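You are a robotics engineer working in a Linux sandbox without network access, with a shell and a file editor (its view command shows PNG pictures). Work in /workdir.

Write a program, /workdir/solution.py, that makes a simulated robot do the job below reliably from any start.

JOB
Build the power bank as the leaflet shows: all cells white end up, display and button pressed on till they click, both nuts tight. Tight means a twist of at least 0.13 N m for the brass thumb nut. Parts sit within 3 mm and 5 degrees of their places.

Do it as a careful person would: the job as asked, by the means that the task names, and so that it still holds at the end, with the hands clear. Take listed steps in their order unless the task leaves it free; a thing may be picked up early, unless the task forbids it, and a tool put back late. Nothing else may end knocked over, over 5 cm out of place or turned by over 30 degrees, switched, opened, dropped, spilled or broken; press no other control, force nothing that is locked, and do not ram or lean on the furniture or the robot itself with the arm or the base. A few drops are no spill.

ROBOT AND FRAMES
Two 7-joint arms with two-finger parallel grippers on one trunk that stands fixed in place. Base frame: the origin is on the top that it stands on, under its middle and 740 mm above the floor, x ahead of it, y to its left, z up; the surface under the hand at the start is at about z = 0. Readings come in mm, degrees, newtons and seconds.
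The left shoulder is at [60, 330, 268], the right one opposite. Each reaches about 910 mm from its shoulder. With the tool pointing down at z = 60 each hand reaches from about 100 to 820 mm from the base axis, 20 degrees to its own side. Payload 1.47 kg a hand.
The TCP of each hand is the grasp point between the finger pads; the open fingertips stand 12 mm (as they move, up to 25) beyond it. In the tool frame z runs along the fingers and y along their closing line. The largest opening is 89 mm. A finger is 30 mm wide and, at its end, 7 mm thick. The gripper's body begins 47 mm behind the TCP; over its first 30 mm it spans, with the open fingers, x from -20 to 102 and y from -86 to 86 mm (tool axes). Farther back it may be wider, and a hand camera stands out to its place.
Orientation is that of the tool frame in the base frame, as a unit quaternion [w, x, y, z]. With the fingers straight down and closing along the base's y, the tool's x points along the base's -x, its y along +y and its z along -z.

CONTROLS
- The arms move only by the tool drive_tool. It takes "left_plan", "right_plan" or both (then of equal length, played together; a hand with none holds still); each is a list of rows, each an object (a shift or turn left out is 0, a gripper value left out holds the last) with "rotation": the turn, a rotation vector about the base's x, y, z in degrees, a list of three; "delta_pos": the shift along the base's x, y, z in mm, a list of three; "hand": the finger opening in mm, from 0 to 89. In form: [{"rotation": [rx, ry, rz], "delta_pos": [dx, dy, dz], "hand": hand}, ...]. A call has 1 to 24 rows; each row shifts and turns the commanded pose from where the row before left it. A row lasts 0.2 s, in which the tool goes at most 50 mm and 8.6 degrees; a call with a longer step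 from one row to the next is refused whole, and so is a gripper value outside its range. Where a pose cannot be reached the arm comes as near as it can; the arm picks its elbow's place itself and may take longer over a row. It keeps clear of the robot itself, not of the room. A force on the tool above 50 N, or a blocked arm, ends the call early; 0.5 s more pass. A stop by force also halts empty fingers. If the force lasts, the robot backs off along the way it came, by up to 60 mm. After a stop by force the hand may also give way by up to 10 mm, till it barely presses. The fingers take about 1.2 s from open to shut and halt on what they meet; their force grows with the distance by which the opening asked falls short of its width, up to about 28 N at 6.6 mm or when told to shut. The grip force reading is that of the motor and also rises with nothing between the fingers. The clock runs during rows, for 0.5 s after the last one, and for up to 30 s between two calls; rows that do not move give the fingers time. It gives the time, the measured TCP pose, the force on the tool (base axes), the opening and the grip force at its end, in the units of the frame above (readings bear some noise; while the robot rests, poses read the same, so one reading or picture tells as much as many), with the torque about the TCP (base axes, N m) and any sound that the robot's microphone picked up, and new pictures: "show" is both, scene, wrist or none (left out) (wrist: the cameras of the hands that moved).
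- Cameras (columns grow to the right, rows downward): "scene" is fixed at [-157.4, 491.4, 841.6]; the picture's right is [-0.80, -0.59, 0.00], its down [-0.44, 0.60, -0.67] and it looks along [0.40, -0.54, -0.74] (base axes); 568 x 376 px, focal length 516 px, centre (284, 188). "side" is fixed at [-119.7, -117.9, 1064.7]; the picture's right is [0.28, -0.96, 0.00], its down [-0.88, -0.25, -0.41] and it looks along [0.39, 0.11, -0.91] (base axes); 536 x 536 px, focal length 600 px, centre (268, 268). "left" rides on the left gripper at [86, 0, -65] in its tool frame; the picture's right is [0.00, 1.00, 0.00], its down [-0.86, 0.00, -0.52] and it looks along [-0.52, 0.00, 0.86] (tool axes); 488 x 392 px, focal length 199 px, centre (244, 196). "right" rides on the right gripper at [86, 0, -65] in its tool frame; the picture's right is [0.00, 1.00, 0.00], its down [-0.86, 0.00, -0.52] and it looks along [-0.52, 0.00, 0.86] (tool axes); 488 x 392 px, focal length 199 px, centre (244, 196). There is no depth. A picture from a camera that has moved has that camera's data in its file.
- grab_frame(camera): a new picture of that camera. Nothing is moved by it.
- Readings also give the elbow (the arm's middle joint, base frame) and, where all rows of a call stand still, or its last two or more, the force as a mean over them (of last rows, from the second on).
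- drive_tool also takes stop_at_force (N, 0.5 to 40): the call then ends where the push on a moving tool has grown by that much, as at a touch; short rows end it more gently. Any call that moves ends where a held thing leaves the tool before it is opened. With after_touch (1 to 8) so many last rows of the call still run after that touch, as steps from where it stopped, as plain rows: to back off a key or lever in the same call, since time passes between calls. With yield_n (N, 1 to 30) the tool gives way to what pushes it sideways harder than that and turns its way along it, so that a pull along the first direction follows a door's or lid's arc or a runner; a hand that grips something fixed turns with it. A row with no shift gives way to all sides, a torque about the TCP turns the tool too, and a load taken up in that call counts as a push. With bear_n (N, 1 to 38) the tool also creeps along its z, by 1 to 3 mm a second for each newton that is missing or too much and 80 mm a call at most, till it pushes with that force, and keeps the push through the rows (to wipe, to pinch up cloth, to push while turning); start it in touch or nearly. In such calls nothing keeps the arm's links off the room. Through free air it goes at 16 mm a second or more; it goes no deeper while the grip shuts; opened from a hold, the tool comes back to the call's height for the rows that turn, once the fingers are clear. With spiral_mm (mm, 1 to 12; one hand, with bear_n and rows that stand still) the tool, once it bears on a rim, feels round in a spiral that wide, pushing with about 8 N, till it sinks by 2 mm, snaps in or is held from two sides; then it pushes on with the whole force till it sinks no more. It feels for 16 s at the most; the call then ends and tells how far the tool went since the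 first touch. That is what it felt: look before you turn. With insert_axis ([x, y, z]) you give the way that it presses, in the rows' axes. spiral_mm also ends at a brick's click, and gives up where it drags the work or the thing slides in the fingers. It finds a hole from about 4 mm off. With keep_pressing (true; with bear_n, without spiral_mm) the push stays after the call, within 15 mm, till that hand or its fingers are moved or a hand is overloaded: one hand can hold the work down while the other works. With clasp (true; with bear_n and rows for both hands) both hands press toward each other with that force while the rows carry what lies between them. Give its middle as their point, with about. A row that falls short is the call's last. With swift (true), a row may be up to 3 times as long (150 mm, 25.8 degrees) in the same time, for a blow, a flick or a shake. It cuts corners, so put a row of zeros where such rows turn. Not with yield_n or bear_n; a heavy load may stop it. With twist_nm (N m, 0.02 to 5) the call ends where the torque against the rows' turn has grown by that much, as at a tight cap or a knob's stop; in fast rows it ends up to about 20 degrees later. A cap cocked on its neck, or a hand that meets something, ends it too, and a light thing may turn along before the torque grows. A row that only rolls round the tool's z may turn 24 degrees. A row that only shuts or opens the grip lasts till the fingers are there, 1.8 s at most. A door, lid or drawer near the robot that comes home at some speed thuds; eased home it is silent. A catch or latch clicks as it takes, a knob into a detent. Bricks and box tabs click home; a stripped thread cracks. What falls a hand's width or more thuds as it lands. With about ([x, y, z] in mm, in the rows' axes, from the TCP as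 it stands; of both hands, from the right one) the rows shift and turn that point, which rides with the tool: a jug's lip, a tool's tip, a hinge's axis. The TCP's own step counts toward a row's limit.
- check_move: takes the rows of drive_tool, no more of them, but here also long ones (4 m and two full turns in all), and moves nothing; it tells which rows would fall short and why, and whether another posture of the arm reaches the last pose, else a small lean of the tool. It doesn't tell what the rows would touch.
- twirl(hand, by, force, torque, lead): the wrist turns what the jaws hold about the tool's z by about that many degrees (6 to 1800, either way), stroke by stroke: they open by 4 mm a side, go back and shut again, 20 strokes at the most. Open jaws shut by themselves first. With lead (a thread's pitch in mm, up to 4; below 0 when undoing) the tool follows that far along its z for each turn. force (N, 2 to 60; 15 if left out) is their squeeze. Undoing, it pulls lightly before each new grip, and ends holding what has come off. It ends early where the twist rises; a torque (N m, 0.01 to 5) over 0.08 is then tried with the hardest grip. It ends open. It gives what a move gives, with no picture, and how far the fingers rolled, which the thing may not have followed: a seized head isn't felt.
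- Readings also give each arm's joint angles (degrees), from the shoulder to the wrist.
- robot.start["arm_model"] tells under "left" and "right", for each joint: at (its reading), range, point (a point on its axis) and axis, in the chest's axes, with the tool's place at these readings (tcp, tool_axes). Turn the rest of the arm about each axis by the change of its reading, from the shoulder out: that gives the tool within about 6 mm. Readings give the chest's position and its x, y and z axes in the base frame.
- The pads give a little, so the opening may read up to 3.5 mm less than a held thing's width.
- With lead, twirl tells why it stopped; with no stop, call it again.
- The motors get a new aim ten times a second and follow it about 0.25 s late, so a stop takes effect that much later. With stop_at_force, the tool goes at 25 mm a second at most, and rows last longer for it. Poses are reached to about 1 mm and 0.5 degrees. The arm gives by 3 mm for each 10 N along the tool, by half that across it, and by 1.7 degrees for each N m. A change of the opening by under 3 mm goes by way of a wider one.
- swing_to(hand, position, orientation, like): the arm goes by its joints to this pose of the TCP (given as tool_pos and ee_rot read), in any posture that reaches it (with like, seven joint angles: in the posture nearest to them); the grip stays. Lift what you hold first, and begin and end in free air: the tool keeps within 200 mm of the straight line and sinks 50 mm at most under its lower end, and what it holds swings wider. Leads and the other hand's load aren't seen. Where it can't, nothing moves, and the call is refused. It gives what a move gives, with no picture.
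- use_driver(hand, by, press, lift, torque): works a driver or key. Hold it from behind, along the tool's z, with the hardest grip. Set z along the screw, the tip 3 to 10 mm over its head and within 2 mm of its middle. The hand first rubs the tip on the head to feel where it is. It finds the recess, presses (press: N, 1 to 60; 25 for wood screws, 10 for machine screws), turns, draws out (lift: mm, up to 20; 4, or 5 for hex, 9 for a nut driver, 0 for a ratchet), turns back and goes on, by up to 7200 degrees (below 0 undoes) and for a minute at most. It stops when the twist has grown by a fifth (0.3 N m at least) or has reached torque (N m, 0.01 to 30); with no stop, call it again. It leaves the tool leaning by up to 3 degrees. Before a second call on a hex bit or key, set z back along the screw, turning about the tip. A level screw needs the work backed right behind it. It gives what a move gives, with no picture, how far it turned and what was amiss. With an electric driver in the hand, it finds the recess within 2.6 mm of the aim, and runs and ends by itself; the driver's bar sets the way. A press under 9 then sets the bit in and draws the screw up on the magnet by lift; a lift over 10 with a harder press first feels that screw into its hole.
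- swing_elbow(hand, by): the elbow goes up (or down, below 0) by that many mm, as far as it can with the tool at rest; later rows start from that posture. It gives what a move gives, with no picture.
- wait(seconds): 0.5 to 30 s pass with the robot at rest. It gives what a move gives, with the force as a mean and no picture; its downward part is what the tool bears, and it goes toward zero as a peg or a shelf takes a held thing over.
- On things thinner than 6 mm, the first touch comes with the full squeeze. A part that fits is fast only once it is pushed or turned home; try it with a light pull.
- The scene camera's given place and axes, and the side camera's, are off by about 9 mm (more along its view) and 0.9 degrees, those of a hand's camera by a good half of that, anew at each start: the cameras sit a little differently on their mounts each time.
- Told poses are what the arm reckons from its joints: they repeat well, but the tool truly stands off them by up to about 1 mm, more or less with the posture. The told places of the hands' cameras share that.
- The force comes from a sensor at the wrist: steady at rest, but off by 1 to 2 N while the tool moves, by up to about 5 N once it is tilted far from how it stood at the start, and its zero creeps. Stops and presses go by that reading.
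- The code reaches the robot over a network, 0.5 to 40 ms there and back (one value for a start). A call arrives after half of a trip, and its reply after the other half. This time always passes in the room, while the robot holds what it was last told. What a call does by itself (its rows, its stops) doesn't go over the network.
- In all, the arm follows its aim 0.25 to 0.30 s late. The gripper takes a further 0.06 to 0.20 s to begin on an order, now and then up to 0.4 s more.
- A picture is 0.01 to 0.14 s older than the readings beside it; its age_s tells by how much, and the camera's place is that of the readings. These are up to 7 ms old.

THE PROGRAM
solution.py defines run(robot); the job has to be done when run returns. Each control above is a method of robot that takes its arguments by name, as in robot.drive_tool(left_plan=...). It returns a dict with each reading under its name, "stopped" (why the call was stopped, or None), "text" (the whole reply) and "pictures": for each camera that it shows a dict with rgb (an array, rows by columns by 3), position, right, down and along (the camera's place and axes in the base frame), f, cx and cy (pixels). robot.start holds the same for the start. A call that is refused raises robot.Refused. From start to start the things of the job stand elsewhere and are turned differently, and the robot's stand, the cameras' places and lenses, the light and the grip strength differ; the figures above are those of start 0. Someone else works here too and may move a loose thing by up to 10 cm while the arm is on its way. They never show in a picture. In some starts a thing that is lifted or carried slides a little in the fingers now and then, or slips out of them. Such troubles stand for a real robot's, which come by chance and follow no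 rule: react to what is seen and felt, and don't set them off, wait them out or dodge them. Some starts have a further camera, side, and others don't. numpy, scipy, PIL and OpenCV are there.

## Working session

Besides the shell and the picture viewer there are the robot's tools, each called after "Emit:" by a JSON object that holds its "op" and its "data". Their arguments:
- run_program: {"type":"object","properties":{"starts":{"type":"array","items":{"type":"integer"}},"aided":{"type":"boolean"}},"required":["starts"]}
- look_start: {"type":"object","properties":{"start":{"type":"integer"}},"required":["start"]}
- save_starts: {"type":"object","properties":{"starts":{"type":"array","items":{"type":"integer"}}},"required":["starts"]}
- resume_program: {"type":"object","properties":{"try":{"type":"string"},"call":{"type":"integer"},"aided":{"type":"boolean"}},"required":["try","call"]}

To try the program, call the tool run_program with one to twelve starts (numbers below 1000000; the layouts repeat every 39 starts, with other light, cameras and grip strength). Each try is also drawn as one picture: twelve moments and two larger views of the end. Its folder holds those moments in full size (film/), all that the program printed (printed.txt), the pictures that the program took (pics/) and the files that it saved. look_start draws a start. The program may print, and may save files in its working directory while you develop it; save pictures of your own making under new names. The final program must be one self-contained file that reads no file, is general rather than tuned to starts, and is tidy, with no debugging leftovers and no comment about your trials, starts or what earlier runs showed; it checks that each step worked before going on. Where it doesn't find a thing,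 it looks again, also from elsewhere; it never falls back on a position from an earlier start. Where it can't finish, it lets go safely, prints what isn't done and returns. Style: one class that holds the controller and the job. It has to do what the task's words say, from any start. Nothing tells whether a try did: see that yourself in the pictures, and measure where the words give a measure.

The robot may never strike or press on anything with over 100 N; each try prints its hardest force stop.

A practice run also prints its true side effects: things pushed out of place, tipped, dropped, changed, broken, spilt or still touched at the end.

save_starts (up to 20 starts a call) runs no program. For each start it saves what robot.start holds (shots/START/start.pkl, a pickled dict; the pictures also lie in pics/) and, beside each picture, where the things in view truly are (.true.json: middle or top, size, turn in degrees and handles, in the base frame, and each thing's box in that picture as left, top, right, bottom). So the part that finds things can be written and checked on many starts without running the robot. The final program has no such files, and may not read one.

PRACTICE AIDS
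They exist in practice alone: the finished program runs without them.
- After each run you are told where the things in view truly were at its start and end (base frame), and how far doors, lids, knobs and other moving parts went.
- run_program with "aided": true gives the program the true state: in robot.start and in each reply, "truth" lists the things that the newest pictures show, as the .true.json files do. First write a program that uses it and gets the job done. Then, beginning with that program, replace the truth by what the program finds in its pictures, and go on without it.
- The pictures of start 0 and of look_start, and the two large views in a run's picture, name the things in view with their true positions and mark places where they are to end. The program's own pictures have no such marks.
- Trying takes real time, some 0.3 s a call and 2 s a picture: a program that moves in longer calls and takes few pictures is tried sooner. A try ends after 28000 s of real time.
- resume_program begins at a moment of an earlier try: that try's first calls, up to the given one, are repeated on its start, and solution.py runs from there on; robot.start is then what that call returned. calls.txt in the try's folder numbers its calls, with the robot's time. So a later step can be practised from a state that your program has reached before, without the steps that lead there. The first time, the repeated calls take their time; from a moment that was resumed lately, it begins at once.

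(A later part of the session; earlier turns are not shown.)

```bash
cd /workdir && cat src/40_finding.py src/50_motion.py
```

```text
# ----------------------------------------------------------------------------------------------
# Finding things by their colours
# ----------------------------------------------------------------------------------------------

MAP_STEP = 2.0
# Colour, range of hue (degrees round grey in log red/green and log blue/green), least saturation.
HUES = ((BROWN, -80, -35, 0.3), (NAVY, 100, 130, 0.35), (PURPLE, 42, 88, 0.55), (RED, -22, 15, 0.9),
        (ORANGE, -61, -28, 1.1), (BRASS, -105, -61, 1.0), (GREEN, -170, -122, 0.55))


def colours_of(view):
    """Names the colour of each pixel. The blue table serves as the reference for cast and brightness."""
    logs = np.log(cv2.GaussianBlur(view.image, (0, 0), 0.5) + 0.002)
    chroma, brightness = logs[..., [0, 2]] - logs[..., [1]], logs.mean(2)
    blue, some = np.array([-0.75, 0.57]), chroma[::4, ::4].reshape(-1, 2)
    for tolerance in (0.5, 0.25, 0.2):
        near = np.linalg.norm(some - blue, axis=1) < tolerance
        blue = np.median(some[near], 0) if near.sum() > 100 else blue
    table = np.linalg.norm(chroma - blue, axis=2) < 0.27
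    share = cv2.blur(table.astype(np.float32), (41, 41))
    usual = np.median(brightness[table]) if table.any() else brightness.mean()
    brightness -= (cv2.blur(brightness * table, (41, 41)) + 0.02 * usual) / (share + 0.02)
    tint = chroma - blue - (0.73, -0.6)
    hue, saturation = np.degrees(np.arctan2(tint[..., 1], tint[..., 0])), np.linalg.norm(tint, axis=2)
    colours = np.full(hue.shape, OTHER, np.uint8)
    colours[(saturation < 0.38) & (brightness < 0.55)] = DARK
    colours[table] = BLUE
    for colour, low, high, least in HUES:
        colours[(hue > low) & (hue < high) & (saturation > least) & ~table] = colour
    colours[(saturation < 0.45) & (brightness > 0.65)] = WHITE
    rows, columns = np.mgrid[1:hue.shape[0]:3, 1:hue.shape[1]:3]
    rays = np.stack([columns - view.centre[0], rows - view.centre[1], np.full(rows.shape, view.focus)], -1)
    rays = rays @ view.pose[:3, :3].T
    ends = view.pose[:3, 3] + rays * (view.pose[2, 3] / np.maximum(-rays[..., 2:], 20))
    covered = cv2.dilate(hidden(view.pose[:3, 3], ends, view.blinds).astype(np.uint8), np.ones((2, 2)))
    colours[cv2.resize(covered, hue.shape[::-1], interpolation=cv2.INTER_NEAREST) > 0] = UNSEEN
    return colours


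def sharpness(camera, points):
    """How well a camera sees level patches at the points; 1 from straight above at 300 mm."""
    rays = camera[:3, 3] - points
    span = np.linalg.norm(rays, axis=-1)
    return (300 / span) ** 2 * np.maximum(rays[..., 2] / span, 0) ** 3


def map_points(area, z=0.0):
    """The points of a map of the area (least x, least y, greatest x, greatest y), by x and y."""
    x, y = np.meshgrid(np.arange(area[0], area[2], MAP_STEP), np.arange(area[1], area[3], MAP_STEP), indexing="ij")
    return np.stack([x, y, np.full(x.shape, z)], -1).astype(np.float32)


def colour_map(view, points):
    pixels, inside = project(view, points)
    return cv2.remap(view.colours, pixels.astype(np.float32), None, cv2.INTER_NEAREST) * inside


def colour_shares(views, points, *groups):
    """For each group of colours, how far the views agree that the points have one of them."""
    total, shares = 1e-4, [0.0] * len(groups)
    for view in views:
        colours = colour_map(view, points)
        weight = (colours != UNSEEN) * np.minimum(sharpness(view.pose, points), 2) ** 2
        total = total + weight
        shares = [share + weight * np.isin(colours, group) for share, group in zip(shares, groups)]
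    return [(share / total).astype(np.float32) for share in shares]


def colour_matches(kind, views, area, most):
    """Level poses at which the kind's top has its colour and stands out from what is round it."""
    points = map_points(area, kind.height + 5 * kind.leans)
    own, ground = colour_shares(views, points, WHITE if kind is CELL else kind.colour, [BLUE, BROWN, PURPLE])
    reach = int(np.hypot(kind.length, kind.width) / 2 / MAP_STEP) + 6
    patch = map_points((-reach * MAP_STEP,) * 2 + ((reach + 0.5) * MAP_STEP,) * 2)
    beyond = np.linalg.norm(patch, axis=2) - kind.length / 2
    around = (beyond > 2) & (beyond < 12)
    if kind is CELL:
        ground, around = 2 * colour_shares(views, points - (0, 0, 20), [PURPLE])[0], beyond < 3
    best, best_yaw = np.zeros(own.shape), np.zeros(own.shape)
    for yaw in np.arange(0, 180, 4 if kind.length > 50 else 10) if kind.turns else [0]:
        depth = depth_outside(placed(turn(z=yaw), [prism(kind.length, kind.width, -99, 99, kind.radius)])[0], patch)
        inner, outer = (depth < (-2 if kind is CELL else 0)) & (depth > -9), (depth > 1.5) & (depth < 8)
        if kind in (CASE, DISPLAY):
            inner, outer = (depth < 0) & (depth > -2.7), outer | (depth < -4) & (depth > -10)
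        score = cv2.filter2D(own, -1, inner / inner.sum() - 0.8 * outer / outer.sum(), borderType=cv2.BORDER_CONSTANT)
        best_yaw[score > best] = yaw
        best = np.maximum(best, score)
    best *= np.minimum(1, 2.5 * cv2.filter2D(ground, -1, around / around.sum()))
    matches = []
    while len(matches) < most and best.max() > 0.15:
        peak = np.unravel_index(best.argmax(), best.shape)
        matches.append((shift(*points[peak][:2]) @ turn(z=best_yaw[peak]), best[peak]))
        best[np.linalg.norm(points - points[peak], axis=2) < max(14, kind.width)] = 0
    return matches


def best_views(views, point, count):
    """The views that show the point best."""
    seeing = [view for view in views if colour_map(view, point[None, None])[0, 0] != UNSEEN]
    return sorted(seeing, key=lambda view: -sharpness(view.pose, point))[:count]


def fit_lying(kind, pose, views, off=3.0, blinds=()):
    """Fits a thing that lies on the table, or on a stand, within about off mm of the pose."""
    if kind.leans:
        return fit(kind.edges, pose, views, (off, off, off, 2 * off, off, off), blinds)
    pose, support, amount = fit(kind.edges, pose, views, (off, off, 0.4, 0.01, 0.01, off if kind.turns else 0.01), blinds)
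    return level(pose), support, amount


def find(kind, views, area, most=None):
    """The things of a kind that the views show in the area, the most certain first."""
    found = []
    for pose, match in colour_matches(kind, views, area, most or kind.count + (5 if kind.colour == DARK else 3)):
        near = best_views(views, pose[:3, 3] + (0, 0, kind.height), 3)
        if not near:
            continue
        starts = [pose @ turn(z=yaw) for yaw in ((0, 180) if kind.turns == 1 else (0,))]
        if kind.leans:
            starts = [p @ shift(z=z) @ turn(x=roll) for p in starts for z, roll in ((1, 0), (8, 0), (6, 12), (6, -12))]
        pose = max((fit_lying(kind, start, near) for start in starts), key=lambda result: result[1])[0]
        pose, support, _ = fit_lying(kind, pose, near, 1.5)
        found.append(SimpleNamespace(kind=kind, pose=pose, support=support, match=match, failed=[]))
    return sorted(found, key=lambda thing: -thing.support * np.sqrt(thing.match))


def is_sure(thing):
    return thing.support * np.sqrt(thing.match) > {LID.name: 0.49, RACK.name: 0.22, TRAY.name: 0.2}.get(thing.kind.name, 0.37)


def overlap(thing, other):
    """Whether two things would have to stand in the same place; cells do stand in the rack."""
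    if {thing.kind.name, other.kind.name} == {RACK.name, CELL.name}:
        return False
    small, large = sorted((thing, other), key=lambda entry: entry.kind.length)
    outline = placed(level(large.pose), [prism(large.kind.length, large.kind.width, -999, 999, large.kind.radius)])[0]
    return depth_outside(outline, small.pose[:3, 3]) < small.kind.width / 2 - 4


def room_from(views):
    """The walls where the blue table is seen to end, and the leaflets that lean against the back one."""
    points = map_points((-100, -1100, 900, 500))
    blue, paper = colour_shares(views, points, [BLUE], [WHITE, DARK])
    table = points[cv2.erode((blue > 0.4).astype(np.uint8), np.ones((9, 9)), borderValue=0) > 0]
    right, back = table[:, 1].min() - 8, table[:, 0].max() + 8
    room = [prism(4000, 200, 0, 2000, y=right - 100), prism(200, 4000, 0, 2000, x=back + 100)]
    front = np.roll(paper, -2, 0) * np.roll(blue, 2, 0) * (points[..., 0] > 400) * (points[..., 0] < back - 100)
    line = map_points((-30, -212, 31, 213))
    yaws = np.arange(-7, 7.1, 0.5)
    bands = [np.abs(line[..., 0] + line[..., 1] * np.radians(yaw)) < 3 for yaw in yaws]
    scores = np.array([cv2.filter2D(front, -1, band / band.sum(), borderType=cv2.BORDER_CONSTANT) for band in bands])
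    if scores.max() < 0.3:
        return room + leaflet(shift(back - 230, right), 3000)
    scores[..., np.argmax(scores.max((0, 1)) > 0.6 * scores.max()) + 120:] = 0
    yaw, row, column = np.unravel_index(scores.argmax(), scores.shape)
    middle = shift(*points[row, column]) @ turn(z=yaws[yaw])
    return room + leaflet(middle @ shift(-3, -220), 440) + leaflet(shift(middle[0, 3] - 20, middle[1, 3] + 220), 1000)


def leaflet(corner, width):
    return placed(corner @ turn(y=30.5), [prism(200, width, 0, 310, x=100, y=width / 2)])


# ----------------------------------------------------------------------------------------------
# Where the cameras sit on the hands
# ----------------------------------------------------------------------------------------------

def finger_edges():
    """The outline of the open fingers as their own camera sees it, in the tool frame."""
    lines = (((-14.4, 44.4, -23), (0, 0, 28), (0, -1, 0)), ((-11, 44.4, 10.2), (22, 0, 0), (0, -1, 0)),
             ((15.4, 46.9, 9.9), (0, 4, 0), (0, 0, 1)), ((16, 51.45, -3), (0, 0, 12), (0, 1, 0)))
    return np.array([((start + np.multiply(span, share)) * side, np.multiply(span, side) / 8, (1, 0, -1),
                      np.multiply(outward, side), True, -1)
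                     for start, span, outward in lines for side in ((1, 1, 1), (1, -1, 1))
                     for share in np.linspace(0, 1, 8)], EDGE)


FINGER_EDGES = finger_edges()


def mount_by_fingers(picture):
    """The camera's pose in the tool frame, from where the open fingers show in its picture."""
    view = view_of(picture, NOMINAL_MOUNT)
    starts = [NOMINAL_MOUNT @ shift(*offset) @ inverse(NOMINAL_MOUNT)
              for offset in grid((-7, 0, 7), (-7, 0, 7), (-18, -9, 0, 9, 18))]
    tool = max((fit(FINGER_EDGES, start, [view], (3, 3, 3, 0.1, 0.1, 0.1)) for start in starts),
               key=lambda result: result[1])[0]
    return inverse(fit(FINGER_EDGES, tool, [view], (1, 1, 1, 0.3, 0.3, 0.3))[0]) @ NOMINAL_MOUNT


def carried_over(pose):
    """Turns a small shift and turn in a pose's own axes into one in the axes that it is given in."""
    result = np.kron(np.eye(2), pose[:3, :3])
    result[:3, 3:] = np.radians(np.cross(np.eye(3), pose[:3, 3]) @ pose[:3, :3])
    return result


def adjust_mounts(mounts, views, things):
    """Refines both cameras' mounts together with the poses of things that stand level on the table."""
    spread = np.r_[np.tile((2, 2, 2, 0.3, 0.3, 0.3), 2), np.tile((3, 3, 0.05, 0.01, 0.01, 3), len(things))]
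    for tolerance in (4, 3, 2, 1.5, 1, 1, 1):
        normal, pull = np.diag(spread ** -2.0), np.zeros(len(spread))
        for view in views:
            view.pose = view.tool @ mounts[view.hand]
            bare = SimpleNamespace(**{**vars(view), "blinds": []})
            sights = [(k, thing.kind.edges, thing.pose, view) for k, thing in enumerate(things)]
            for k, edges, pose, seen_in in sights + [(None, FINGER_EDGES, view.tool, bare)]:
                motion, weights, strength = look_across(edges, pose, seen_in, 6)
                misses, trust = nearest_edges(strength, tolerance)
                rows, first = np.zeros((len(motion), len(spread))), 6 * HANDS.index(view.hand)
                rows[:, first:first + 6] = -motion @ carried_over(inverse(pose) @ view.pose)
                if k is not None:
                    rows[:, 12 + 6 * k:18 + 6 * k] = motion
                normal += rows.T * weights * trust @ rows
                pull += rows.T * weights * trust @ misses
        changes = np.linalg.solve(normal, pull).reshape(-1, 6)
        mounts.update({hand: nudged(mounts[hand], change) for hand, change in zip(HANDS, changes)})
        for thing, change in zip(things, changes[2:]):
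            thing.pose = level(nudged(thing.pose, change), 0)
    for view in views:
        view.pose = view.tool @ mounts[view.hand]


# ----------------------------------------------------------------------------------------------
# The controller and the job
# ----------------------------------------------------------------------------------------------

CLEAR_HEIGHT = 125.0  # Above this the hand passes over everything that stands on the table.
NUT_TORQUE = 0.17
SEARCH_OFFSETS = ((0, 0), (0, 0), (0.9, 0), (-0.9, 0), (0, 0.9), (0, -0.9))
CLUTTER = prism(4000, 4000, -100, CLEAR_HEIGHT - 10)


class PowerBankBuilder:
    """Steps that go wrong raise RuntimeError; the step is then taken up again from what is seen."""

    def __init__(self, robot):
        self.robot = robot
        self.readings = dict(robot.start)
        chest = np.array(robot.start["chest position"])
        self.arms = {hand: arm_from(robot.start["arm_model"][hand], chest) for hand in HANDS}
        self.aims = {hand: self.tool(hand) for hand in HANDS}
        self.openings = {hand: self.width(hand) for hand in HANDS}
        self.loads = {hand: None for hand in HANDS}
        self.mounts = {hand: mount_by_fingers(robot.start["pictures"][hand]) for hand in HANDS}
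        self.random = np.random.default_rng(0)
        self.room = []
        self.things = []
        self.overview = []
        self.built = []
        self.vacated = []
        self.heard = ""

    # ------------------------------------------------------------------ readings and plain moves

    def call(self, control, **arguments):
        reply = getattr(self.robot, control)(**arguments)
        self.readings.update({key: value for key, value in reply.items() if key.startswith(HANDS)})
        self.heard += str(reply.get("heard", ""))
        return reply

    def tool(self, hand):
        w, x, y, z = self.readings[hand + "_ee_rot"]
        pose = shift(*self.readings[hand + "_tool_pos"])
        pose[:3, :3] = Rotation.from_quat([x, y, z, w]).as_matrix()
        return pose

    def joints(self, hand):
        return np.array(self.readings[hand + "_joint angles"], float)

    def width(self, hand):
        return self.readings[hand + "_gripper_width"]

    def force(self, hand):
        return np.array(self.readings[hand + "_ft_force"])

    def drive(self, hand, poses, opening=None, **options):
        """Takes the commanded pose through the given ones; returns why it stopped early, if it did."""
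        if opening is not None:
            self.openings[hand] = opening
        for first in range(0, len(poses), 24):
            line, rows = [self.aims[hand]] + poses[first:first + 24], []
            for start, end in zip(line, line[1:]):
                delta, rotation = step_between(start, end)
                rows.append({"delta_pos": delta.tolist(), "rotation": rotation.tolist()})
            if opening is not None:
                rows[0]["hand"] = float(opening)
            stopped = self.call("drive_tool", **{hand + "_plan": rows}, **options)["stopped"]
            self.aims[hand] = line[-1]
            if stopped:
                self.aims[hand] = self.tool(hand)
                if "row's line" in stopped:
                    dense = [p for a, b in zip(line, line[1:]) for p in [a] + poses_between(a, b, 0.1, 1)]
                    self.aims[hand] = min(dense, key=lambda pose: distance(pose, self.tool(hand)))
                return stopped
        return None

    def move(self, hand, target, opening=None, mm=45.0):
        """A straight move through free air."""
        stopped = self.drive(hand, poses_between(self.aims[hand], target, mm, 8), opening)
        if stopped:
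            raise RuntimeError(stopped)
        if distance(self.tool(hand), target) > 4:
            raise RuntimeError("the hand fell short of its aim")

    def settle(self, hand, target, point):
        """The arm stops up to a millimetre off. Comes down anew until a point of the tool is where it belongs."""
        aim = target
        for attempt in range(12):
            away = shift(*self.random.uniform((-1, -1, 5), (1, 1, 11))) @ aim
            stopped = self.drive(hand, poses_between(self.aims[hand], away, 15, 4) + [away, aim, aim, aim])
            if stopped:
                raise RuntimeError(stopped)
            miss = (apply(target, [point]) - apply(self.tool(hand), [point]))[0] * (1, 1, 0)
            trace("miss", miss[:2])
            if np.linalg.norm(miss) < 0.25 + 0.025 * attempt:
                return
            aim = shift(*(0.3 * miss)) @ aim

    def feel(self, hand, delta, force, mm):
        """Shifts the hand in rows of so many mm until the push on it has grown by the force; tells if it did."""
        target = shift(*delta) @ self.aims[hand]
        stopped = self.drive(hand, poses_between(self.aims[hand], target, mm, 8), stop_at_force=force)
        if stopped and "as much as was asked" not in stopped:
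            raise RuntimeError(stopped)
        return bool(stopped)

    def can_move(self, hand, target):
        delta, rotation = step_between(self.aims[hand], target)
        rows = [{"delta_pos": (delta / 6).tolist(), "rotation": (rotation / 6).tolist()}] * 6
        return "fall short" not in self.call("check_move", **{hand + "_plan": rows})["text"]

    def creep(self, hand, target):
        """A slow straight move among the things, which ends at any touch."""
        if self.drive(hand, poses_between(self.aims[hand], target, 5, 4), stop_at_force=4):
            raise RuntimeError("the hand met something on its way")

    def set_opening(self, hand, opening):
        self.drive(hand, [self.aims[hand]], opening)

    def swing(self, hand, posture, target=None):
        target = arm_state(self.arms[hand], posture)[0][0] if target is None else target
        x, y, z, w = Rotation.from_matrix(target[:3, :3]).as_quat().tolist()
        stopped = self.call("swing_to", hand=hand, position=target[:3, 3].tolist(), orientation=[w, x, y, z],
                            like=posture.tolist())["stopped"]
        self.aims[hand] = self.tool(hand) if stopped else target
        if stopped:
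            raise RuntimeError(stopped)

    # ------------------------------------------------------------------ keeping clear

    def hand_balls(self, hand):
        """The gripper as it is now, with what it holds."""
        balls, load = gripper_balls(self.width(hand)), self.loads[hand]
        return balls if load is None else np.concatenate([balls, load_balls(load.kind, load.in_hand)])

    def fixtures(self, hand):
        """Everything fixed that this hand has to avoid, but for its own arm's foot."""
        other = self.arms[HANDS[hand == "left"]]
        return self.room + CAMERA_POST + placed(shift(*other.foot), ARM_FOOT + [cylinder(104, 215, 600)])

    def arm_gaps(self, hand, postures, balls):
        """For each posture the gap of the arm to the room, and of the arm and hand to the arm itself."""
        arm = self.arms[hand]
        tools, centres = arm_state(arm, postures)
        gap = gap_to(self.fixtures(hand) + [CLUTTER], centres, ARM_RADII)
        bulk = balls[balls[:, 3] > 5]
        outer = np.concatenate([centres[:, ARM_LINKS > 5], apply(tools, bulk[:, :3])], 1)
        radii = np.r_[ARM_RADII[ARM_LINKS > 5] - 4, bulk[:, 3]]
        own = np.minimum(gap_between(outer, radii, centres[:, ARM_LINKS < 4], ARM_RADII[ARM_LINKS < 4]),
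                         gap_to(placed(shift(*arm.foot), ARM_FOOT), outer, radii))
        forearm = (ARM_LINKS == 4) | (ARM_LINKS == 5) & (ARM_BALLS[:, 3] < 800)
        own = np.minimum(own, gap_between(outer[:, -len(bulk):], bulk[:, 3], centres[:, forearm], ARM_RADII[forearm]))
        wrist = (ARM_LINKS == 5) & (ARM_BALLS[:, 3] > 780)
        own = np.minimum(own, gap_between(centres[:, wrist], ARM_RADII[wrist] - 4,
                                          centres[:, ARM_LINKS < 3], ARM_RADII[ARM_LINKS < 3]))
        return np.minimum(gap, own - 12)

    def travel_gaps(self, hand, postures, balls):
        """For each posture the smallest gap of arm and hand on a way above the things on the table."""
        other = HANDS[hand == "left"]
        tools, centres = arm_state(self.arms[hand], postures)
        hand_centres = apply(tools, balls[:, :3])
        solids = self.fixtures(hand) + [CLUTTER] + placed(shift(*self.arms[hand].foot), ARM_FOOT)
        gap = np.minimum(self.arm_gaps(hand, postures, balls), gap_to(solids, hand_centres, balls[:, 3]))
        other_tool, other_centres = arm_state(self.arms[other], self.joints(other))
        other_centres = np.concatenate([other_centres[0], apply(other_tool[0], [(0, 0, -40), (20, 0, -100)])])
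        other_radii = np.r_[ARM_RADII, 95, 100]
        coarse = (balls[:, 3] > 5) | (np.arange(len(balls)) % 4 == 0)
        return np.minimum(gap, gap_between(np.concatenate([centres, hand_centres[:, coarse]], 1),
                                           np.r_[ARM_RADII, balls[coarse, 3]], other_centres, other_radii))

    def route(self, hand, goal, direct):
        """Postures that lead to the goal by clear, straight joint moves, or None."""
        arm, start, balls = self.arms[hand], self.joints(hand), self.hand_balls(hand)
        ends = np.array([start, goal])
        end_gaps = self.travel_gaps(hand, ends, balls)
        if end_gaps[1] < 0:
            return None

        def clear(a, b):
            line = joint_line(a, b)
            away = np.abs(line[:, None] - ends)[..., :6].max(-1)
            needed = np.minimum(12.0, (np.minimum(end_gaps, 12) - 2 + 0.25 * np.maximum(away - 6, 0)).min(1))
            places = arm_state(arm, line)[0][:, :3, 3]
            chord = np.linspace(places[0], places[-1], len(places))
            return (np.linalg.norm(places - chord, axis=1).max() < 170
                    and places[:, 2].min() > min(places[0, 2], places[-1, 2]) - 40
                    and (self.travel_gaps(hand, line, balls) >= needed).all())

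        if direct and clear(start, goal):
            return [goal]
        trees = [[[start]], [[goal]]]
        for attempt in range(400):
            sample = start + (goal - start) * self.random.uniform(size=7)
            sample += self.random.normal(size=7) * (12 + attempt / 6) * np.array([1, 1, 1, 1, 0.5, 1, 0])
            sample[[1, 3]] -= self.random.uniform(0, 20), self.random.uniform(0, 30)
            sample = np.clip(sample, arm.limits[:, 0] + 8, arm.limits[:, 1] - 8)
            if self.travel_gaps(hand, sample, balls)[0] < 12:
                continue
            joined = []
            for tree in trees:
                nearest = sorted(tree, key=lambda path: np.abs(path[-1] - sample).sum() + 100 * len(path))[:2]
                path = next((path for path in nearest if clear(path[-1], sample)), None)
                if path:
                    tree.append(path + [sample])
                    joined.append(path)
            if len(joined) == 2:
                way, short = joined[0] + [sample] + joined[1][::-1], [0]
                while short[-1] < len(way) - 1:
                    short.append(next(k for k in range(len(way) - 1 - (short == [0]), short[-1], -1)
                                      if k == short[-1] + 1 or clear(way[short[-1]], way[k])))
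                return [way[k] for k in short[1:]]
        return None

    def park(self, hand, shoulder=90.0):
        """Stands the arm upright, out of the other one's way, with its shoulder turned as given."""
        posture = np.array([shoulder, 0, 30 - shoulder, 20, 0, 40, self.joints(hand)[6].clip(-150, 150)])
        if np.abs(posture - self.joints(hand)).max() > 8:
            self.follow_route(hand, posture)

    def follow_route(self, hand, posture, target=None):
        for attempt in range(6):
            way = self.route(hand, posture, attempt == 0)
            if way is None:
                break
            try:
                for via in way[:-1]:
                    self.swing(hand, via)
                return self.swing(hand, posture, target)
            except self.robot.Refused:
                continue
        raise RuntimeError("no clear way for the %s arm" % hand)

    def travel(self, hand, posture, target, opening=None):
        """Brings the hand to a pose above the things on the table, in the given posture."""
        self.park(HANDS[hand == "left"])
        if opening is not None and abs(opening - self.width(hand)) > 1.5:
            self.set_opening(hand, opening)
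        self.follow_route(hand, posture, target)

    def best_posture(self, hand, poses, balls, near=None):
        """The cost and the posture of the arm at the first pose from which it best follows them all."""
        arm = self.arms[hand]
        near = self.joints(hand) if near is None else near
        postures = current = postures_for(arm, poses[0], near)
        if not len(postures):
            return np.inf, None
        gap, room = self.arm_gaps(hand, current, balls), joint_room(arm, current)
        for pose in [p for a, b in zip(poses, poses[1:]) for p in poses_between(a, b, 45, 15)]:
            current, reached = solve_joints(arm, pose, current, 3)
            gap = np.minimum(gap, np.where(reached, self.arm_gaps(hand, current, balls), -1))
            room = np.minimum(room, joint_room(arm, current))
        stretch = np.maximum(0, 55 - np.minimum(postures[:, 3], current[:, 3]))
        cost = (np.abs(postures - near).max(1) / 60 + np.abs(postures[:, [2, 4]]).sum(1) / 90
                + np.maximum(0, 25 - gap) / 5 + np.maximum(0, 20 - room) / 4 + stretch / 8)
        cost[(gap < 2) | (room < 3)] = np.inf
        return cost.min(), postures[cost.argmin()]
```

```bash
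cd /workdir && cat src/60_seeing.py dev.py exp_run.py
```

```text
    # ------------------------------------------------------------------ seeing

    def view(self, hand, picture):
        axes = np.array([picture["right"], picture["down"], picture["along"]]).T
        tool, load = self.tool(hand), self.loads[hand]
        tool[:3, :3] = Rotation.from_matrix(axes @ NOMINAL_MOUNT[:3, :3].T).as_matrix()
        fingers = placed(tool, gripper_blinds(self.width(hand)))
        held = placed(tool @ load.in_hand, load.kind.solids) if load else []
        view = view_of(picture, tool @ self.mounts[hand], fingers + held + self.posts())
        view.hand, view.tool, view.fingers, view.colours = hand, tool, fingers, colours_of(view)
        return view

    def look(self, hand):
        self.call("wait", seconds=0.5)
        return self.view(hand, self.call("grab_frame", camera=hand)["pictures"][hand])

    def look_from(self, hand, offsets):
        """A view from the first of these offsets, along the tool's level axes, that the arm can get to."""
        arm, home, balls = self.arms[hand], self.aims[hand], self.hand_balls(hand)
        for offset in offsets:
            tool = shift(*(level(home)[:3, :3] @ offset)) @ home
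            posture, reached = solve_joints(arm, tool, self.joints(hand), 6)
            if (reached[0] and joint_room(arm, posture)[0] > 4 and self.travel_gaps(hand, posture, balls)[0] > 5
                    and self.can_move(hand, tool)):
                self.move(hand, tool)
                break
        return self.look(hand)

    def posts(self):
        return CAMERA_POST + [solid for arm in self.arms.values() for solid in placed(shift(*arm.foot), ARM_FOOT)]

    def table_area(self, centre=None, reach=0.0):
        """The part of the table that things can be on; with a centre, as much of it as lies within reach of that."""
        area = np.array([-60, self.room[0].pose[1, 3] + 100, self.room[1].pose[0, 3] - 100, 440])
        if centre is None:
            return area
        x, y = np.clip(centre[:2, 3], area[:2], area[2:])
        return np.clip([x - reach, y - reach, x + reach, y + reach], np.tile(area[:2], 2), np.tile(area[2:], 2))

    def look_round(self, area, thoroughness):
        """Takes pictures from above till each patch of the area is seen that well; gives them."""
        patches = grid(np.arange(area[0] + 30, min(area[2], 640), 25), np.arange(area[1] + 30, area[3] - 30, 25), [10])
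        patches = patches[gap_to(self.room + self.posts(), patches[:, None] + (0, 0, 50), np.zeros(1)) > 20]
        balls, blank = gripper_balls(89), SimpleNamespace(**vars(self.overview[0]))

        def worth(camera):
            blank.pose = camera
            pixels, inside = project(blank, patches)
            inside &= (pixels[:, 1] < 225) & ~hidden(camera[:3, 3], patches, self.posts() + self.room[2:])
            return inside * np.minimum(sharpness(camera, patches), 0.6)

        table = self.table_area()
        stations = [shift(x, y, 225) @ turn(z=yaw) @ DOWN for x, y, yaw in self.random.uniform(
            (max(80, area[0] - 60), max(table[1] + 90, area[1] - 60), 0),
            (min(560, area[2] + 120), min(table[3] - 60, area[3] + 60), 360), (400, 3))]
        stations = [tool for tool in stations
                    if gap_to(self.room + self.posts(), apply(tool, balls[:, :3]), balls[:, 3]) > 20]
        worths = np.array([worth(tool @ NOMINAL_MOUNT) for tool in stations])
        needed, views = np.full(len(patches), thoroughness), []
        for hand in HANDS:
            own = (patches[:, 1] > 60) if hand == "left" else np.ones(len(patches), bool)
            untried = np.ones(len(stations), bool)
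            for _ in range(4 if hand == "left" else 10):
                gains = np.minimum(worths, needed * own).sum(1) * untried
                for k in np.argsort(-gains)[:40]:
                    untried[k] = False
                    cost, posture = self.best_posture(hand, [stations[k]], balls)
                    if cost < 6:
                        break
                if gains[k] < 5 or cost >= 6:
                    break
                try:
                    self.travel(hand, posture, stations[k], None if self.loads[hand] else 89)
                except RuntimeError:
                    continue
                views.append(self.look(hand))
                needed = np.maximum(0, needed - worths[k])
        return views

    def missing(self, kind):
        held = [load for load in self.loads.values() if load]
        return kind.count - sum(thing.kind is kind for thing in self.things + self.built + held)

    def take_stock(self, views, kinds, area):
        """Adds to the known things those of the kinds that are still missing and that the views show."""
        found = [thing for kind in kinds if self.missing(kind) for thing in find(kind, views, area) if is_sure(thing)]
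        for thing in sorted(found, key=lambda thing: -thing.support):
            if self.missing(thing.kind) and not any(overlap(thing, other) for other in self.things + self.built[:1]):
                trace("found", thing)
                self.things.append(thing)

    def survey(self):
        """Finds the room and the parts, and with them where exactly the cameras sit on the hands."""
        self.overview = [self.view(hand, self.robot.start["pictures"][hand]) for hand in HANDS]
        self.room = room_from(self.overview)
        for attempt in range(3):
            self.overview += self.look_round(self.table_area(), 0.55)
            for _ in range(2):
                self.take_stock(self.overview, PARTS + (RACK, TRAY), self.table_area())
                adjust_mounts(self.mounts, self.overview,
                              [thing for thing in self.things if not thing.kind.leans and thing.kind in PARTS])
            self.room = room_from(self.overview)
            trace("survey", len(self.overview), [kind.name for kind in PARTS + (RACK, TRAY) if self.missing(kind)])
            if not any(self.missing(kind) for kind in PARTS):
                break
        for thing in self.things:
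            near = best_views(self.overview, thing.pose[:3, 3] + (0, 0, thing.kind.height), 4)
            thing.pose = fit_lying(thing.kind, thing.pose, near, 1.5)[0]

    def search(self, kind, centre=None):
        """Looks for a part that is missing: round where it was last, or else all over the table."""
        area = self.table_area(centre, 160)
        trace("search", kind.name, area)
        self.take_stock(self.look_round(area, 0.9), [kind], area)

    def move_assembly(self, pose):
        for part in self.built:
            part.pose = pose @ part.seat

    def fit_assembly(self, parts, views, off):
        """Fits these of the built parts to the views; gives the base's pose and how well they bear it out."""
        edges = np.concatenate([placed_edges(part.seat, part.kind.edges) for part in parts])
        pose, support, amount = fit(edges, self.built[0].pose, views, (off, off, 0.3, 0.01, 0.01, 0.7 * off),
                                    self.solids(self.built + self.things))
        trace("assembly", self.built[0], pose, support, amount)
        return level(pose), support

    def sight_assembly(self, views):
        """Corrects the assembly's pose from new views, and looks for it if it is not there."""
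        home = self.built[0].pose
        self.move_assembly(level(home, 0))
        pose, support = self.fit_assembly(self.built, views, 2)
        if support > 0.32:
            return self.move_assembly(pose)
        area = self.table_area(home, 180)
        views = self.look_round(area, 1.3)
        outline = SimpleNamespace(**{**vars(BASE), "colour": SOLID_COLOURS})
        best = 0.32, home
        for start in [home] + [pose for pose, _ in colour_matches(outline, views, area, 6)]:
            if start[:3, 0] @ home[:3, 0] < 0:
                start = start @ turn(z=180)
            self.move_assembly(level(start, 0))
            self.move_assembly(self.fit_assembly(self.built, views, 4)[0])
            pose, support = self.fit_assembly(self.built, views, 1.5)
            best = max(best, (support, pose), key=lambda entry: entry[0])
        self.move_assembly(best[1])
        raise RuntimeError("the power bank is not where it was")

# ---- development only
import pickle as _pickle, time as _time, os as _os, glob as _glob
np.set_printoptions(suppress=True,precision=2,linewidth=170)
def _logged(cls):
    plain=cls.call
    def call(self,control,**a):
        if not hasattr(self,'log'): self.log=[]; self.ncall=0; self.tag=''
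        self.ncall+=1
        try: r=plain(self,control,**a)
        except self.robot.Refused as e:
            tprint('  REFUSED',self.ncall,control,e,a.get('hand') and (self.joints(a['hand']),np.array(a.get('like',0)),np.array(a.get('position',0)))); raise
        if r.get('stopped') and 'by as much as was asked' not in r['stopped']: tprint('  STOP',self.ncall,control,r['stopped'])
        extra={k:v for k,v in r.items() if not k.startswith(HANDS+('stopped',)) and k not in('text','stopped','pictures','truth','time','taken','chest position','chest axes','head pan, tilt')}
        if extra: tprint('  extra',self.ncall,extra)
        if 'time' in r: self.readings['time']=r['time']
        for c,p in r.get('pictures',{}).items():
            self.log.append(dict(n=self.ncall,truth=r.get('truth'),load=self.loads.get(c) and (self.loads[c].kind.name,self.loads[c].in_hand),tag=self.tag,cam=c,mount=self.mounts.get(c),pic={k:v for k,v in p.items() if k!='rgb'},readings={k:v for k,v in self.readings.items() if k not in('pictures','text','truth','arm_model')}))
        self.last=r
        return r
    cls.call=call
_logged(PowerBankBuilder)
def _save(b): _pickle.dump(getattr(b,'log',[]),open('log.pkl','wb'))
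_KINDS={k.name:k for k in PARTS+(RACK,TRAY)}
class _P(_pickle.Pickler):
    def persistent_id(self,o):
        if isinstance(o,SimpleNamespace) and hasattr(o,'edges') and _KINDS.get(getattr(o,'name',0)) is o: return o.name
class _U(_pickle.Unpickler):
    def persistent_load(self,n): return _KINDS[n]
def _checkpoint(b,name=''):
    st={k:v for k,v in vars(b).items() if k not in('robot','log','last','overview','readings')}
    st['readings']={k:v for k,v in b.readings.items() if k not in('pictures','text','truth')}
    st['overview']=[SimpleNamespace(**{**vars(v),'image':v.image.astype(np.float16)}) for v in b.overview] if name=='survey' else None
    _P(open('state_%04d.pkl'%b.ncall,'wb')).dump(st); tprint('== checkpoint',name,'call',b.ncall,'t',b.readings.get('time'))
def _restore(robot,path,first=None):
    b=PowerBankBuilder.__new__(PowerBankBuilder); vars(b).update(_U(open(path,'rb')).load()); b.robot=robot; b.log=[]
    if b.overview is None: b.overview=_U(open(first,'rb')).load()['overview'] if first else []
    for v in b.overview: v.image=v.image.astype(np.float32)
    return b
def _p(T): return '(%.1f %.1f %.1f y%.1f t%.1f)'%(*T[:3,3],yaw_of(T),tilt_of(T))
def _d(A,B):
    d,r=step_between(np.eye(4),inverse(A)@B); return '[%.2f %.2f %.2f|%.2f %.2f %.2f]'%(*d,*r)
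QUIET=set()
_print=print
def tprint(*a,**k):
    with open('trace.txt','a') as f: _print(*a,file=f,**k)
def print(*a,**k):
    if _os.path.basename(_os.getcwd())!='workdir': tprint('!!',*a,**k)
    _print(*a,**k)
def trace(what,*a):
    out=[]
    if what in QUIET or _os.path.basename(_os.getcwd())=='workdir' and 'all' not in QUIET: return
    if what=='miss': tprint('(%.1f %.1f)'%tuple(a[0]),end=''); return
    if what in('refit','assembly','target','seated'):
        t,pose,s,n=a; out=[t.kind.name.split()[-1],_p(pose),_d(t.pose,pose),'%.2f/%.0f'%(s,n)]
    elif what=='found':
        t=a[0]; out=[t.kind.name,_p(t.pose),'%.2f %.2f'%(t.support,t.match)]
    elif what=='load':
        l,pose,s,n=a; out=[_d(l.in_hand,pose),'now',_d(DOWN,pose),'%.2f/%.0f'%(s,n)]
    else: out=[np.round(x,2) if isinstance(x,(float,np.ndarray)) else x for x in a]
    (_print if 'all' in QUIET else tprint)(' ',what,*out)
def _sync(b,n):
    b.readings.update({k:v for k,v in b.robot.start.items() if k.startswith(HANDS)}); b.aims={h:b.tool(h) for h in HANDS}; b.ncall=n
def _patch(cls):
    fit_part,assemble=cls.fit_part,cls.assemble
    def fp(self,kind):
        self.tag=kind.name.split()[-1]; tprint('---',kind.name,self.ncall,self.readings.get('time'),'cpu %.0f'%_time.process_time())
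        r=fit_part(self,kind); _checkpoint(self,kind.name); return r
    def asm(self):
        if len(self.built)==1: _checkpoint(self,'survey')
        return assemble(self)
    cls.fit_part,cls.assemble=fp,asm
_patch(PowerBankBuilder)
def run(robot):
    b=PowerBankBuilder(robot)
    try: b.build()
    finally: _save(b)
```

```bash
cd /workdir && cat src/70_handling.py
```

```text
    # ------------------------------------------------------------------ choosing how to hold a part

    def solids(self, things):
        return [solid for thing in things for solid in placed(thing.pose, thing.kind.solids)]

    def obstacles(self, but=None):
        return self.solids(thing for thing in self.things + self.built if thing is not but) + self.room + self.posts()

    def column_gaps(self, tool, opening, obstacles, stops=(0,)):
        """The gripper's gap to the obstacles on its way straight down, for each of some heights above a pose."""
        balls = gripper_balls(opening)
        rises = np.r_[stops, max(stops) + np.array([12, 30, 55, 85, 120])]
        gaps = gap_to(obstacles, apply(tool, balls[:, :3]) + rises[:, None, None] * (0, 0, 1), balls[:, 3], 12.0)
        return np.minimum.accumulate(gaps[::-1])[::-1][:len(stops)]

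    def best_approach(self, hand, options, balls, near):
        """Of options (cost, tool pose, ...) for coming down, the cheapest that the arm can follow."""
        best = np.inf, None, None
        for option in sorted(options, key=lambda option: option[0]):
            if option[0] + 0.8 < best[0]:
                cost, posture = self.best_posture(hand, [above(option[1], 30), option[1]], balls, near)
                best = min(best, (option[0] + cost, option, posture), key=lambda entry: entry[0])
        return best

    def pick_options(self, thing, grip):
        kind, obstacles, options = thing.kind, self.obstacles(thing), []
        for way in ways_round(kind):
            tool = thing.pose @ way @ grip
            tried = sum(distance(tool, pose) < 5 and tool[:3, 0] @ pose[:3, 0] > 0.9 for pose in thing.failed)
            if self.column_gaps(tool, kind.hold + 5, self.solids([thing]))[0] < 0:
                continue
            for play, cost in ((9, 0), (5, 1.5)):
                gap = self.column_gaps(tool, kind.hold + play, obstacles)[0]
                if gap > 0.8:
                    options.append((cost + 8 * tried + 0.06 * max(0, 12 - gap) ** 2, tool, way, kind.hold + play))
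        return options

    def place_options(self, kind, in_hand, goals, but=None):
        obstacles, options, drops = self.obstacles(but), [], np.arange(kind.drop + 1)
        for goal in [goal @ way for goal in goals for way in ways_round(kind)]:
            gaps = self.column_gaps(goal @ inverse(in_hand), kind.hold + 5, obstacles, drops)
            costs = 0.05 * np.maximum(0, 8 - gaps) ** 2 + 5 * np.maximum(0, 1.5 - gaps)
            drop = np.argmin(costs + 0.6 * drops)
            if gaps[drop] > -0.5:
                options.append((costs[drop] + 0.1 * drop, shift(z=drop) @ goal @ inverse(in_hand), goal, drop))
        return options

    def plan(self, thing, goals):
        """The best hand and grip with which to take the thing to one of the goals, or None."""
        best, kind = SimpleNamespace(cost=np.inf), thing.kind
        for extra, grip in grips_on(kind):
            if extra + 2 > best.cost:
                break
            picks = self.pick_options(thing, grip)
            places = self.place_options(kind, inverse(grip), goals, thing) if picks else []
            for hand in HANDS if places else []:
                balls = gripper_balls(kind.hold + 9)
                cost, pick, posture = self.best_approach(hand, picks, balls, self.joints(hand))
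                if extra + cost < best.cost:
                    cost += extra + self.best_approach(hand, places, balls, posture)[0]
                    if cost < best.cost:
                        best = SimpleNamespace(cost=cost, thing=thing, hand=hand, grip=grip, posture=posture,
                                               tool=pick[1], way=pick[2], opening=pick[3], goals=goals)
        return best if best.cost < np.inf else None

    def free_seats(self, kind):
        return [self.built[0].pose @ seat for seat in kind.seats
                if not any(part.kind is kind and distance(part.seat, seat) < 1 for part in self.built)]

    def strain(self, points):
        """For each hand, how awkward it is to work at the points: close to its foot, far off, or by the camera post."""
        spans = np.array([np.linalg.norm((points - self.arms[hand].foot)[..., :2], axis=-1) for hand in HANDS])
        return (np.maximum(0, 290 - spans) / 15 + np.maximum(0, spans - 630) ** 2 / 1000
                + np.maximum(0, 170 - np.linalg.norm(points[..., :2], axis=-1)) / 20)

    def free_spots(self, kind, cost):
        """Some poses on bare table at which a part has room; cost rates the places of its ends, lower being better."""
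        points = map_points((60, -720, 560, 360))
        bare = colour_shares(self.overview, points, [BLUE])[0] > 0.6
        for solid in self.vacated:
            bare |= depth_outside(solid, points + (0, 0, 1)) < 10
        for solid in self.obstacles():
            bare &= depth_outside(solid, points + (0, 0, 1)) > 0
        room = cv2.distanceTransform(np.pad(bare, 1).astype(np.uint8), cv2.DIST_L2, 5)[1:-1, 1:-1] * MAP_STEP
        yaws = np.arange(0, 180, 15 if kind.turns else 180)
        poses = np.array([shift(x, y) for x, y in grid(np.arange(120, 501, 10), np.arange(-660, 301, 10))])
        poses = (poses[:, None] @ np.array([turn(z=yaw) for yaw in yaws])).reshape(-1, 4, 4)
        ends = apply(poses, grid(np.linspace(-1, 1, 3) * (kind.length - kind.width) / 2, [0], [0]))
        rows, columns = ((ends - points[0, 0])[..., :2] / MAP_STEP).astype(int).transpose(2, 0, 1)
        gaps = room[rows, columns].min(1) - kind.width / 2
        costs = np.where(gaps > 14, cost(ends) + np.maximum(0, 45 - gaps) / 12, np.inf)
        spots = []
        while len(spots) < 4 and costs.min() < np.inf:
            spots.append(poses[costs.argmin()])
            costs[np.linalg.norm(poses[:, :3, 3] - spots[-1][:3, 3], axis=1) < 35] = np.inf
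        return spots

    def handy_spots(self, kind):
        """Free spots that both hands get to."""
        return self.free_spots(kind, lambda ends: self.strain(ends).max(-1).sum(0))

    # ------------------------------------------------------------------ picking up and putting down

    def refit(self, thing, views, off):
        """Corrects a loose thing's pose from new views, and looks for it if it is not there."""
        blinds = self.solids(other for other in self.things + self.built if other is not thing)
        pose, support, amount = fit_lying(thing.kind, thing.pose, views, off, blinds)
        trace("refit", thing, pose, support, amount)
        if support < 0.45:
            self.things.remove(thing)
            self.move(views[-1].hand, above(self.aims[views[-1].hand]))
            self.search(thing.kind, thing.pose)
            raise RuntimeError("the %s is not where it was" % thing.kind.name)
        thing.pose = pose

    def pick(self, plan):
        thing, hand, kind = plan.thing, plan.hand, plan.thing.kind
        self.travel(hand, plan.posture, above(plan.tool), plan.opening)
        views = [self.look(hand)]
        self.refit(thing, views, 3)
        clear = max(kind.height - kind.tips + 12, 25)
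        hover = thing.pose @ plan.way @ plan.grip @ shift(z=-clear)
        thing.failed.append(thing.pose @ plan.way @ plan.grip)
        self.move(hand, above(hover))
        self.creep(hand, hover)
        views.append(self.look(hand))
        self.refit(thing, views, 1.5)
        tool = thing.pose @ plan.way @ plan.grip
        self.move(hand, tool @ shift(z=-clear))
        if not self.feel(hand, tool[:3, 2] * (clear - 3), 3, 3):
            self.feel(hand, tool[:3, 2] * (3 + 4 * (kind.tips < 1)), 2, 1)
        short = (tool[:3, 3] - self.tool(hand)[:3, 3]) @ tool[:3, 2]
        if short > 2.5:
            raise RuntimeError("something is in the way of the fingers")
        self.set_opening(hand, kind.hold - 2)
        self.set_opening(hand, 0)
        trace("grip", short, self.width(hand), self.force(hand))
        if not -4.5 < self.width(hand) - kind.hold < 2:
            self.set_opening(hand, plan.opening)
            raise RuntimeError("the grip on the %s failed" % kind.name)
        in_hand = inverse(self.tool(hand)) @ thing.pose @ plan.way
        self.things.remove(thing)
        self.vacated += [] if kind.leans or kind is CELL else self.solids([thing])
        self.loads[hand] = SimpleNamespace(kind=kind, in_hand=shift(y=-in_hand[1, 3]) @ in_hand)
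        self.move(hand, shift(z=20) @ self.aims[hand], mm=10)
        self.rise(hand)

    def rise(self, hand):
        load = self.loads[hand]
        clear = above(self.aims[hand], load.kind.tips if load else 0)
        if distance(clear, self.aims[hand]) > 2:
            self.move(hand, clear, mm=25)

    def refit_load(self, hand, view):
        """Corrects how the part sits in the fingers, in which it may have slid."""
        load, view = self.loads[hand], SimpleNamespace(**{**vars(view), "blinds": view.fingers})
        fits = [fit(load.kind.edges, view.tool @ load.in_hand, [view],
                    (off, 0.3, 0.7 * off, 0.5, 1.3 * off, 0.5 if load.kind.turns else 0.01)) for off in (1.3, 4)]
        pose, support, amount = fits[1] if fits[1][1] > fits[0][1] + 0.05 else fits[0]
        trace("load", load, inverse(view.tool) @ pose, support, amount)
        load.in_hand = inverse(view.tool) @ pose

    def carry(self, hand, goals):
        """Brings the held part over the handiest of the goals; gives that and how far above it to let go."""
        load, balls = self.loads[hand], self.hand_balls(hand)
        options = self.place_options(load.kind, load.in_hand, goals)
        _, option, posture = self.best_approach(hand, options, balls, self.joints(hand))
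        if option is None:
            return None, 0
        _, tool, goal, drop = option
        over = above(tool, load.kind.tips)
        self.travel(hand, self.best_posture(hand, [over, tool], balls, posture)[1], over)
        return goal, drop

    def release(self, hand):
        self.set_opening(hand, self.loads[hand].kind.hold + 5)
        self.loads[hand] = None
        self.rise(hand)

    def put_down(self, hand, spots=None):
        """Stands the held part on a free spot of the table."""
        load = self.loads[hand]
        goal, _ = self.carry(hand, spots or self.handy_spots(load.kind))
        if goal is None:
            raise RuntimeError("there is no room for the %s" % load.kind.name)
        self.refit_load(hand, self.look(hand))
        self.creep(hand, shift(z=12) @ goal @ inverse(load.in_hand))
        self.feel(hand, (0, 0, -16), 2, 1)
        self.things.append(SimpleNamespace(kind=load.kind, pose=goal, failed=[]))
        self.release(hand)

    # ------------------------------------------------------------------ fitting a part

    def held_height(self, hand, frame):
        """How high the underside of the held part is in the assembly."""
        return (inverse(frame) @ self.tool(hand) @ self.loads[hand].in_hand)[2, 3]

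    def lower(self, hand, frame, height, force, mm):
        """Lowers the held part toward a height in the assembly till it bears so hard; gives the height reached."""
        self.feel(hand, (0, 0, height - self.held_height(hand, frame)), force, mm)
        trace("lower", height, self.held_height(hand, frame), self.force(hand))
        return self.held_height(hand, frame)

    def insert(self, hand, frame, seat, drop):
        """Pushes the lined-up part home; tells whether it got there."""
        kind, home = self.loads[hand].kind, seat[2, 3] + drop
        self.heard = ""
        if kind in (BUTTON, DISPLAY):
            for force in (2, 5, 9):
                if "snap" not in self.heard:
                    self.lower(hand, frame, home - 5, force, 0.7)
            return "snap" in self.heard
        if kind is NUT:
            return self.lower(hand, frame, home, 2, 0.7) < kind.entry - 0.7
        entered = kind.entry - 4.5
        if all(self.lower(hand, frame, entered, force, 0.7) > entered + 1.2 for force in (2.5, 6)):
            return False
        return any(self.lower(hand, frame, home - 3 * (not drop), force, mm) < home + 1.5
                   for force, mm in ((3, 2.5), (7, 1), (11, 1)))

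    def install(self, hand):
        """Fits the held part to the assembly, lets go of it and checks that it sits."""
        load = self.loads[hand]
        kind, base = load.kind, self.built[0].pose
        goal, drop = self.carry(hand, self.free_seats(kind))
        if goal is None:
            self.put_down(hand)
            raise RuntimeError("the %s has to be held otherwise" % kind.name)
        seat = inverse(base) @ goal
        views = [self.look_from(hand, [(-45, 45, 0), (-45, -45, 0), (-45, 0, 0), (0, 50, 0), (0, -50, 0)])]
        self.refit_load(hand, views[0])
        self.sight_assembly(views)
        hover = shift(z=max(kind.entry + 12 - seat[2, 3], 25)) @ seat
        self.move(hand, above(self.built[0].pose @ hover @ inverse(load.in_hand), kind.tips))
        for offset in SEARCH_OFFSETS:
            self.creep(hand, self.built[0].pose @ hover @ inverse(load.in_hand))
            views.append(self.look(hand))
            self.refit_load(hand, views[-1])
            self.move_assembly(self.fit_assembly(self.built, views, 1.5)[0])
            frame = self.fit_assembly([part for part in self.built if part.kind is kind.guide], views, 0.5)[0]
            lined_up = frame @ shift(*offset, kind.entry + 2.5 - seat[2, 3]) @ seat
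            self.settle(hand, lined_up @ inverse(load.in_hand), load.in_hand[:3, 3])
            if self.insert(hand, frame, seat, drop):
                break
            self.move(hand, shift(z=hover[2, 3] - self.held_height(hand, frame)) @ self.aims[hand], mm=10)
            views = []
        else:
            raise RuntimeError("the %s does not go on" % kind.name)
        if kind is NUT:
            self.tighten(hand)
        self.release(hand)
        self.add_part(kind, seat)
        self.check_seat(hand, self.built[-1])

    def add_part(self, kind, seat):
        """Notes a fitted part. The board may go on either way round; it then sets the way for all others."""
        self.built.append(SimpleNamespace(kind=kind, seat=seat, pose=self.built[0].pose @ seat))
        if kind is BOARD and seat[0, 0] < 0:
            for part in self.built[1:]:
                part.seat = turn(z=180) @ part.seat
            self.move_assembly(self.built[0].pose @ turn(z=180))

    def check_seat(self, hand, part):
        view = self.look(hand)
        self.move_assembly(self.fit_assembly(self.built, [view], 1.5)[0])
        blinds = self.solids(other for other in self.built if other is not part)
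        pose, support, amount = fit(part.kind.edges, part.pose, [view], (1, 1, 2, 0.5, 0.5, 0.5), blinds)
        trace("seated", part, pose, support, amount)

    def tighten(self, hand):
        """Runs the nut down its rod, then measures that it bears more twist than is asked for."""
        for _ in range(8):
            stopped = self.call("twirl", hand=hand, by=1800, lead=0.7, torque=NUT_TORQUE)["stopped"]
            self.aims[hand] = self.tool(hand)
            if stopped:
                self.set_opening(hand, 0)
                turns = [self.aims[hand] @ turn(z=angle) for angle in np.arange(0.5, 12.1, 0.5)]
                if "torque grew" in (self.drive(hand, turns, twist_nm=NUT_TORQUE - 0.02) or ""):
                    return
        raise RuntimeError("the nut does not come tight")

    # ------------------------------------------------------------------ the job

    def fetch(self, kind):
        """Picks up a part of the kind with a hand that can fit it; gives that hand."""
        if not any(thing.kind is kind for thing in self.things):
            self.search(kind)
        things = sorted((thing for thing in self.things if thing.kind is kind),
                        key=lambda thing: distance(thing.pose, self.built[0].pose) + 300 * len(thing.failed))
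        for goals in (self.free_seats, self.handy_spots):
            for thing in things:
                plan = self.plan(thing, goals(kind))
                if plan:
                    trace("plan", plan.hand, plan.cost, plan.opening)
                    self.pick(plan)
                    return plan.hand
        raise RuntimeError("no %s is found within reach" % kind.name)

    def recover(self):
        """After a step went wrong: brings the hands up, and looks for what they have lost."""
        self.call("wait", seconds=1.5)
        for hand in HANDS:
            load, self.aims[hand] = self.loads[hand], self.tool(hand)
            lost = load and abs(self.width(hand) - load.kind.hold) > 5
            if lost:
                self.loads[hand] = None
            self.rise(hand)
            if lost:
                self.search(load.kind, self.tool(hand))

    def fit_part(self, kind):
        count = len(self.built)
        for attempt in range(8):
            try:
                if attempt:
                    self.recover()
                self.install(next((hand for hand in HANDS if self.loads[hand]), None) or self.fetch(kind))
            except (RuntimeError, self.robot.Refused) as trouble:
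                print("%s: %s" % (kind.name, trouble))
            if len(self.built) > count:
                return True
        return False

    def set_up_base(self):
        """Moves the base to a handier spot if the arms that get to the parts can hardly work on it where it is."""
        base = next(thing for thing in self.things if thing.kind is BASE)
        fetching = self.strain(np.array([thing.pose[:3, 3] for thing in self.things if thing.kind in PARTS[1:]]))
        fetching -= fetching.min(0)

        def cost(ends):
            working = self.strain(ends).max(-1)
            return (fetching[:, None] + working[..., None]).min(0).max(-1)

        now = cost(apply(base.pose, [(x, 0, 0) for x in (-31, 31)])[None])[0]
        trace("base", now)
        if now > 3.5:
            spots = self.free_spots(BASE, cost)
            plan = next((plan for plan in (self.plan(base, [spot]) for spot in spots) if plan), None)
            trace("spots", [(spot[:2, 3].round(), round(yaw_of(spot))) for spot in spots], plan and plan.cost)
            if plan:
                self.pick(plan)
                self.put_down(plan.hand, plan.goals)
                base = self.things[-1]
        self.things.remove(base)
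        self.built.append(SimpleNamespace(kind=BASE, seat=np.eye(4), pose=base.pose))

    def build(self):
        self.survey()
        self.set_up_base()
        self.assemble()

    def assemble(self):
        for kind in PARTS[1:]:
            while sum(part.kind is kind for part in self.built) < kind.count:
                if not self.fit_part(kind):
                    print("Not done from the %s on." % kind.name)
                    return
        for hand in HANDS:
            self.park(hand)
        print("done")


def run(robot):
    PowerBankBuilder(robot).build()
```

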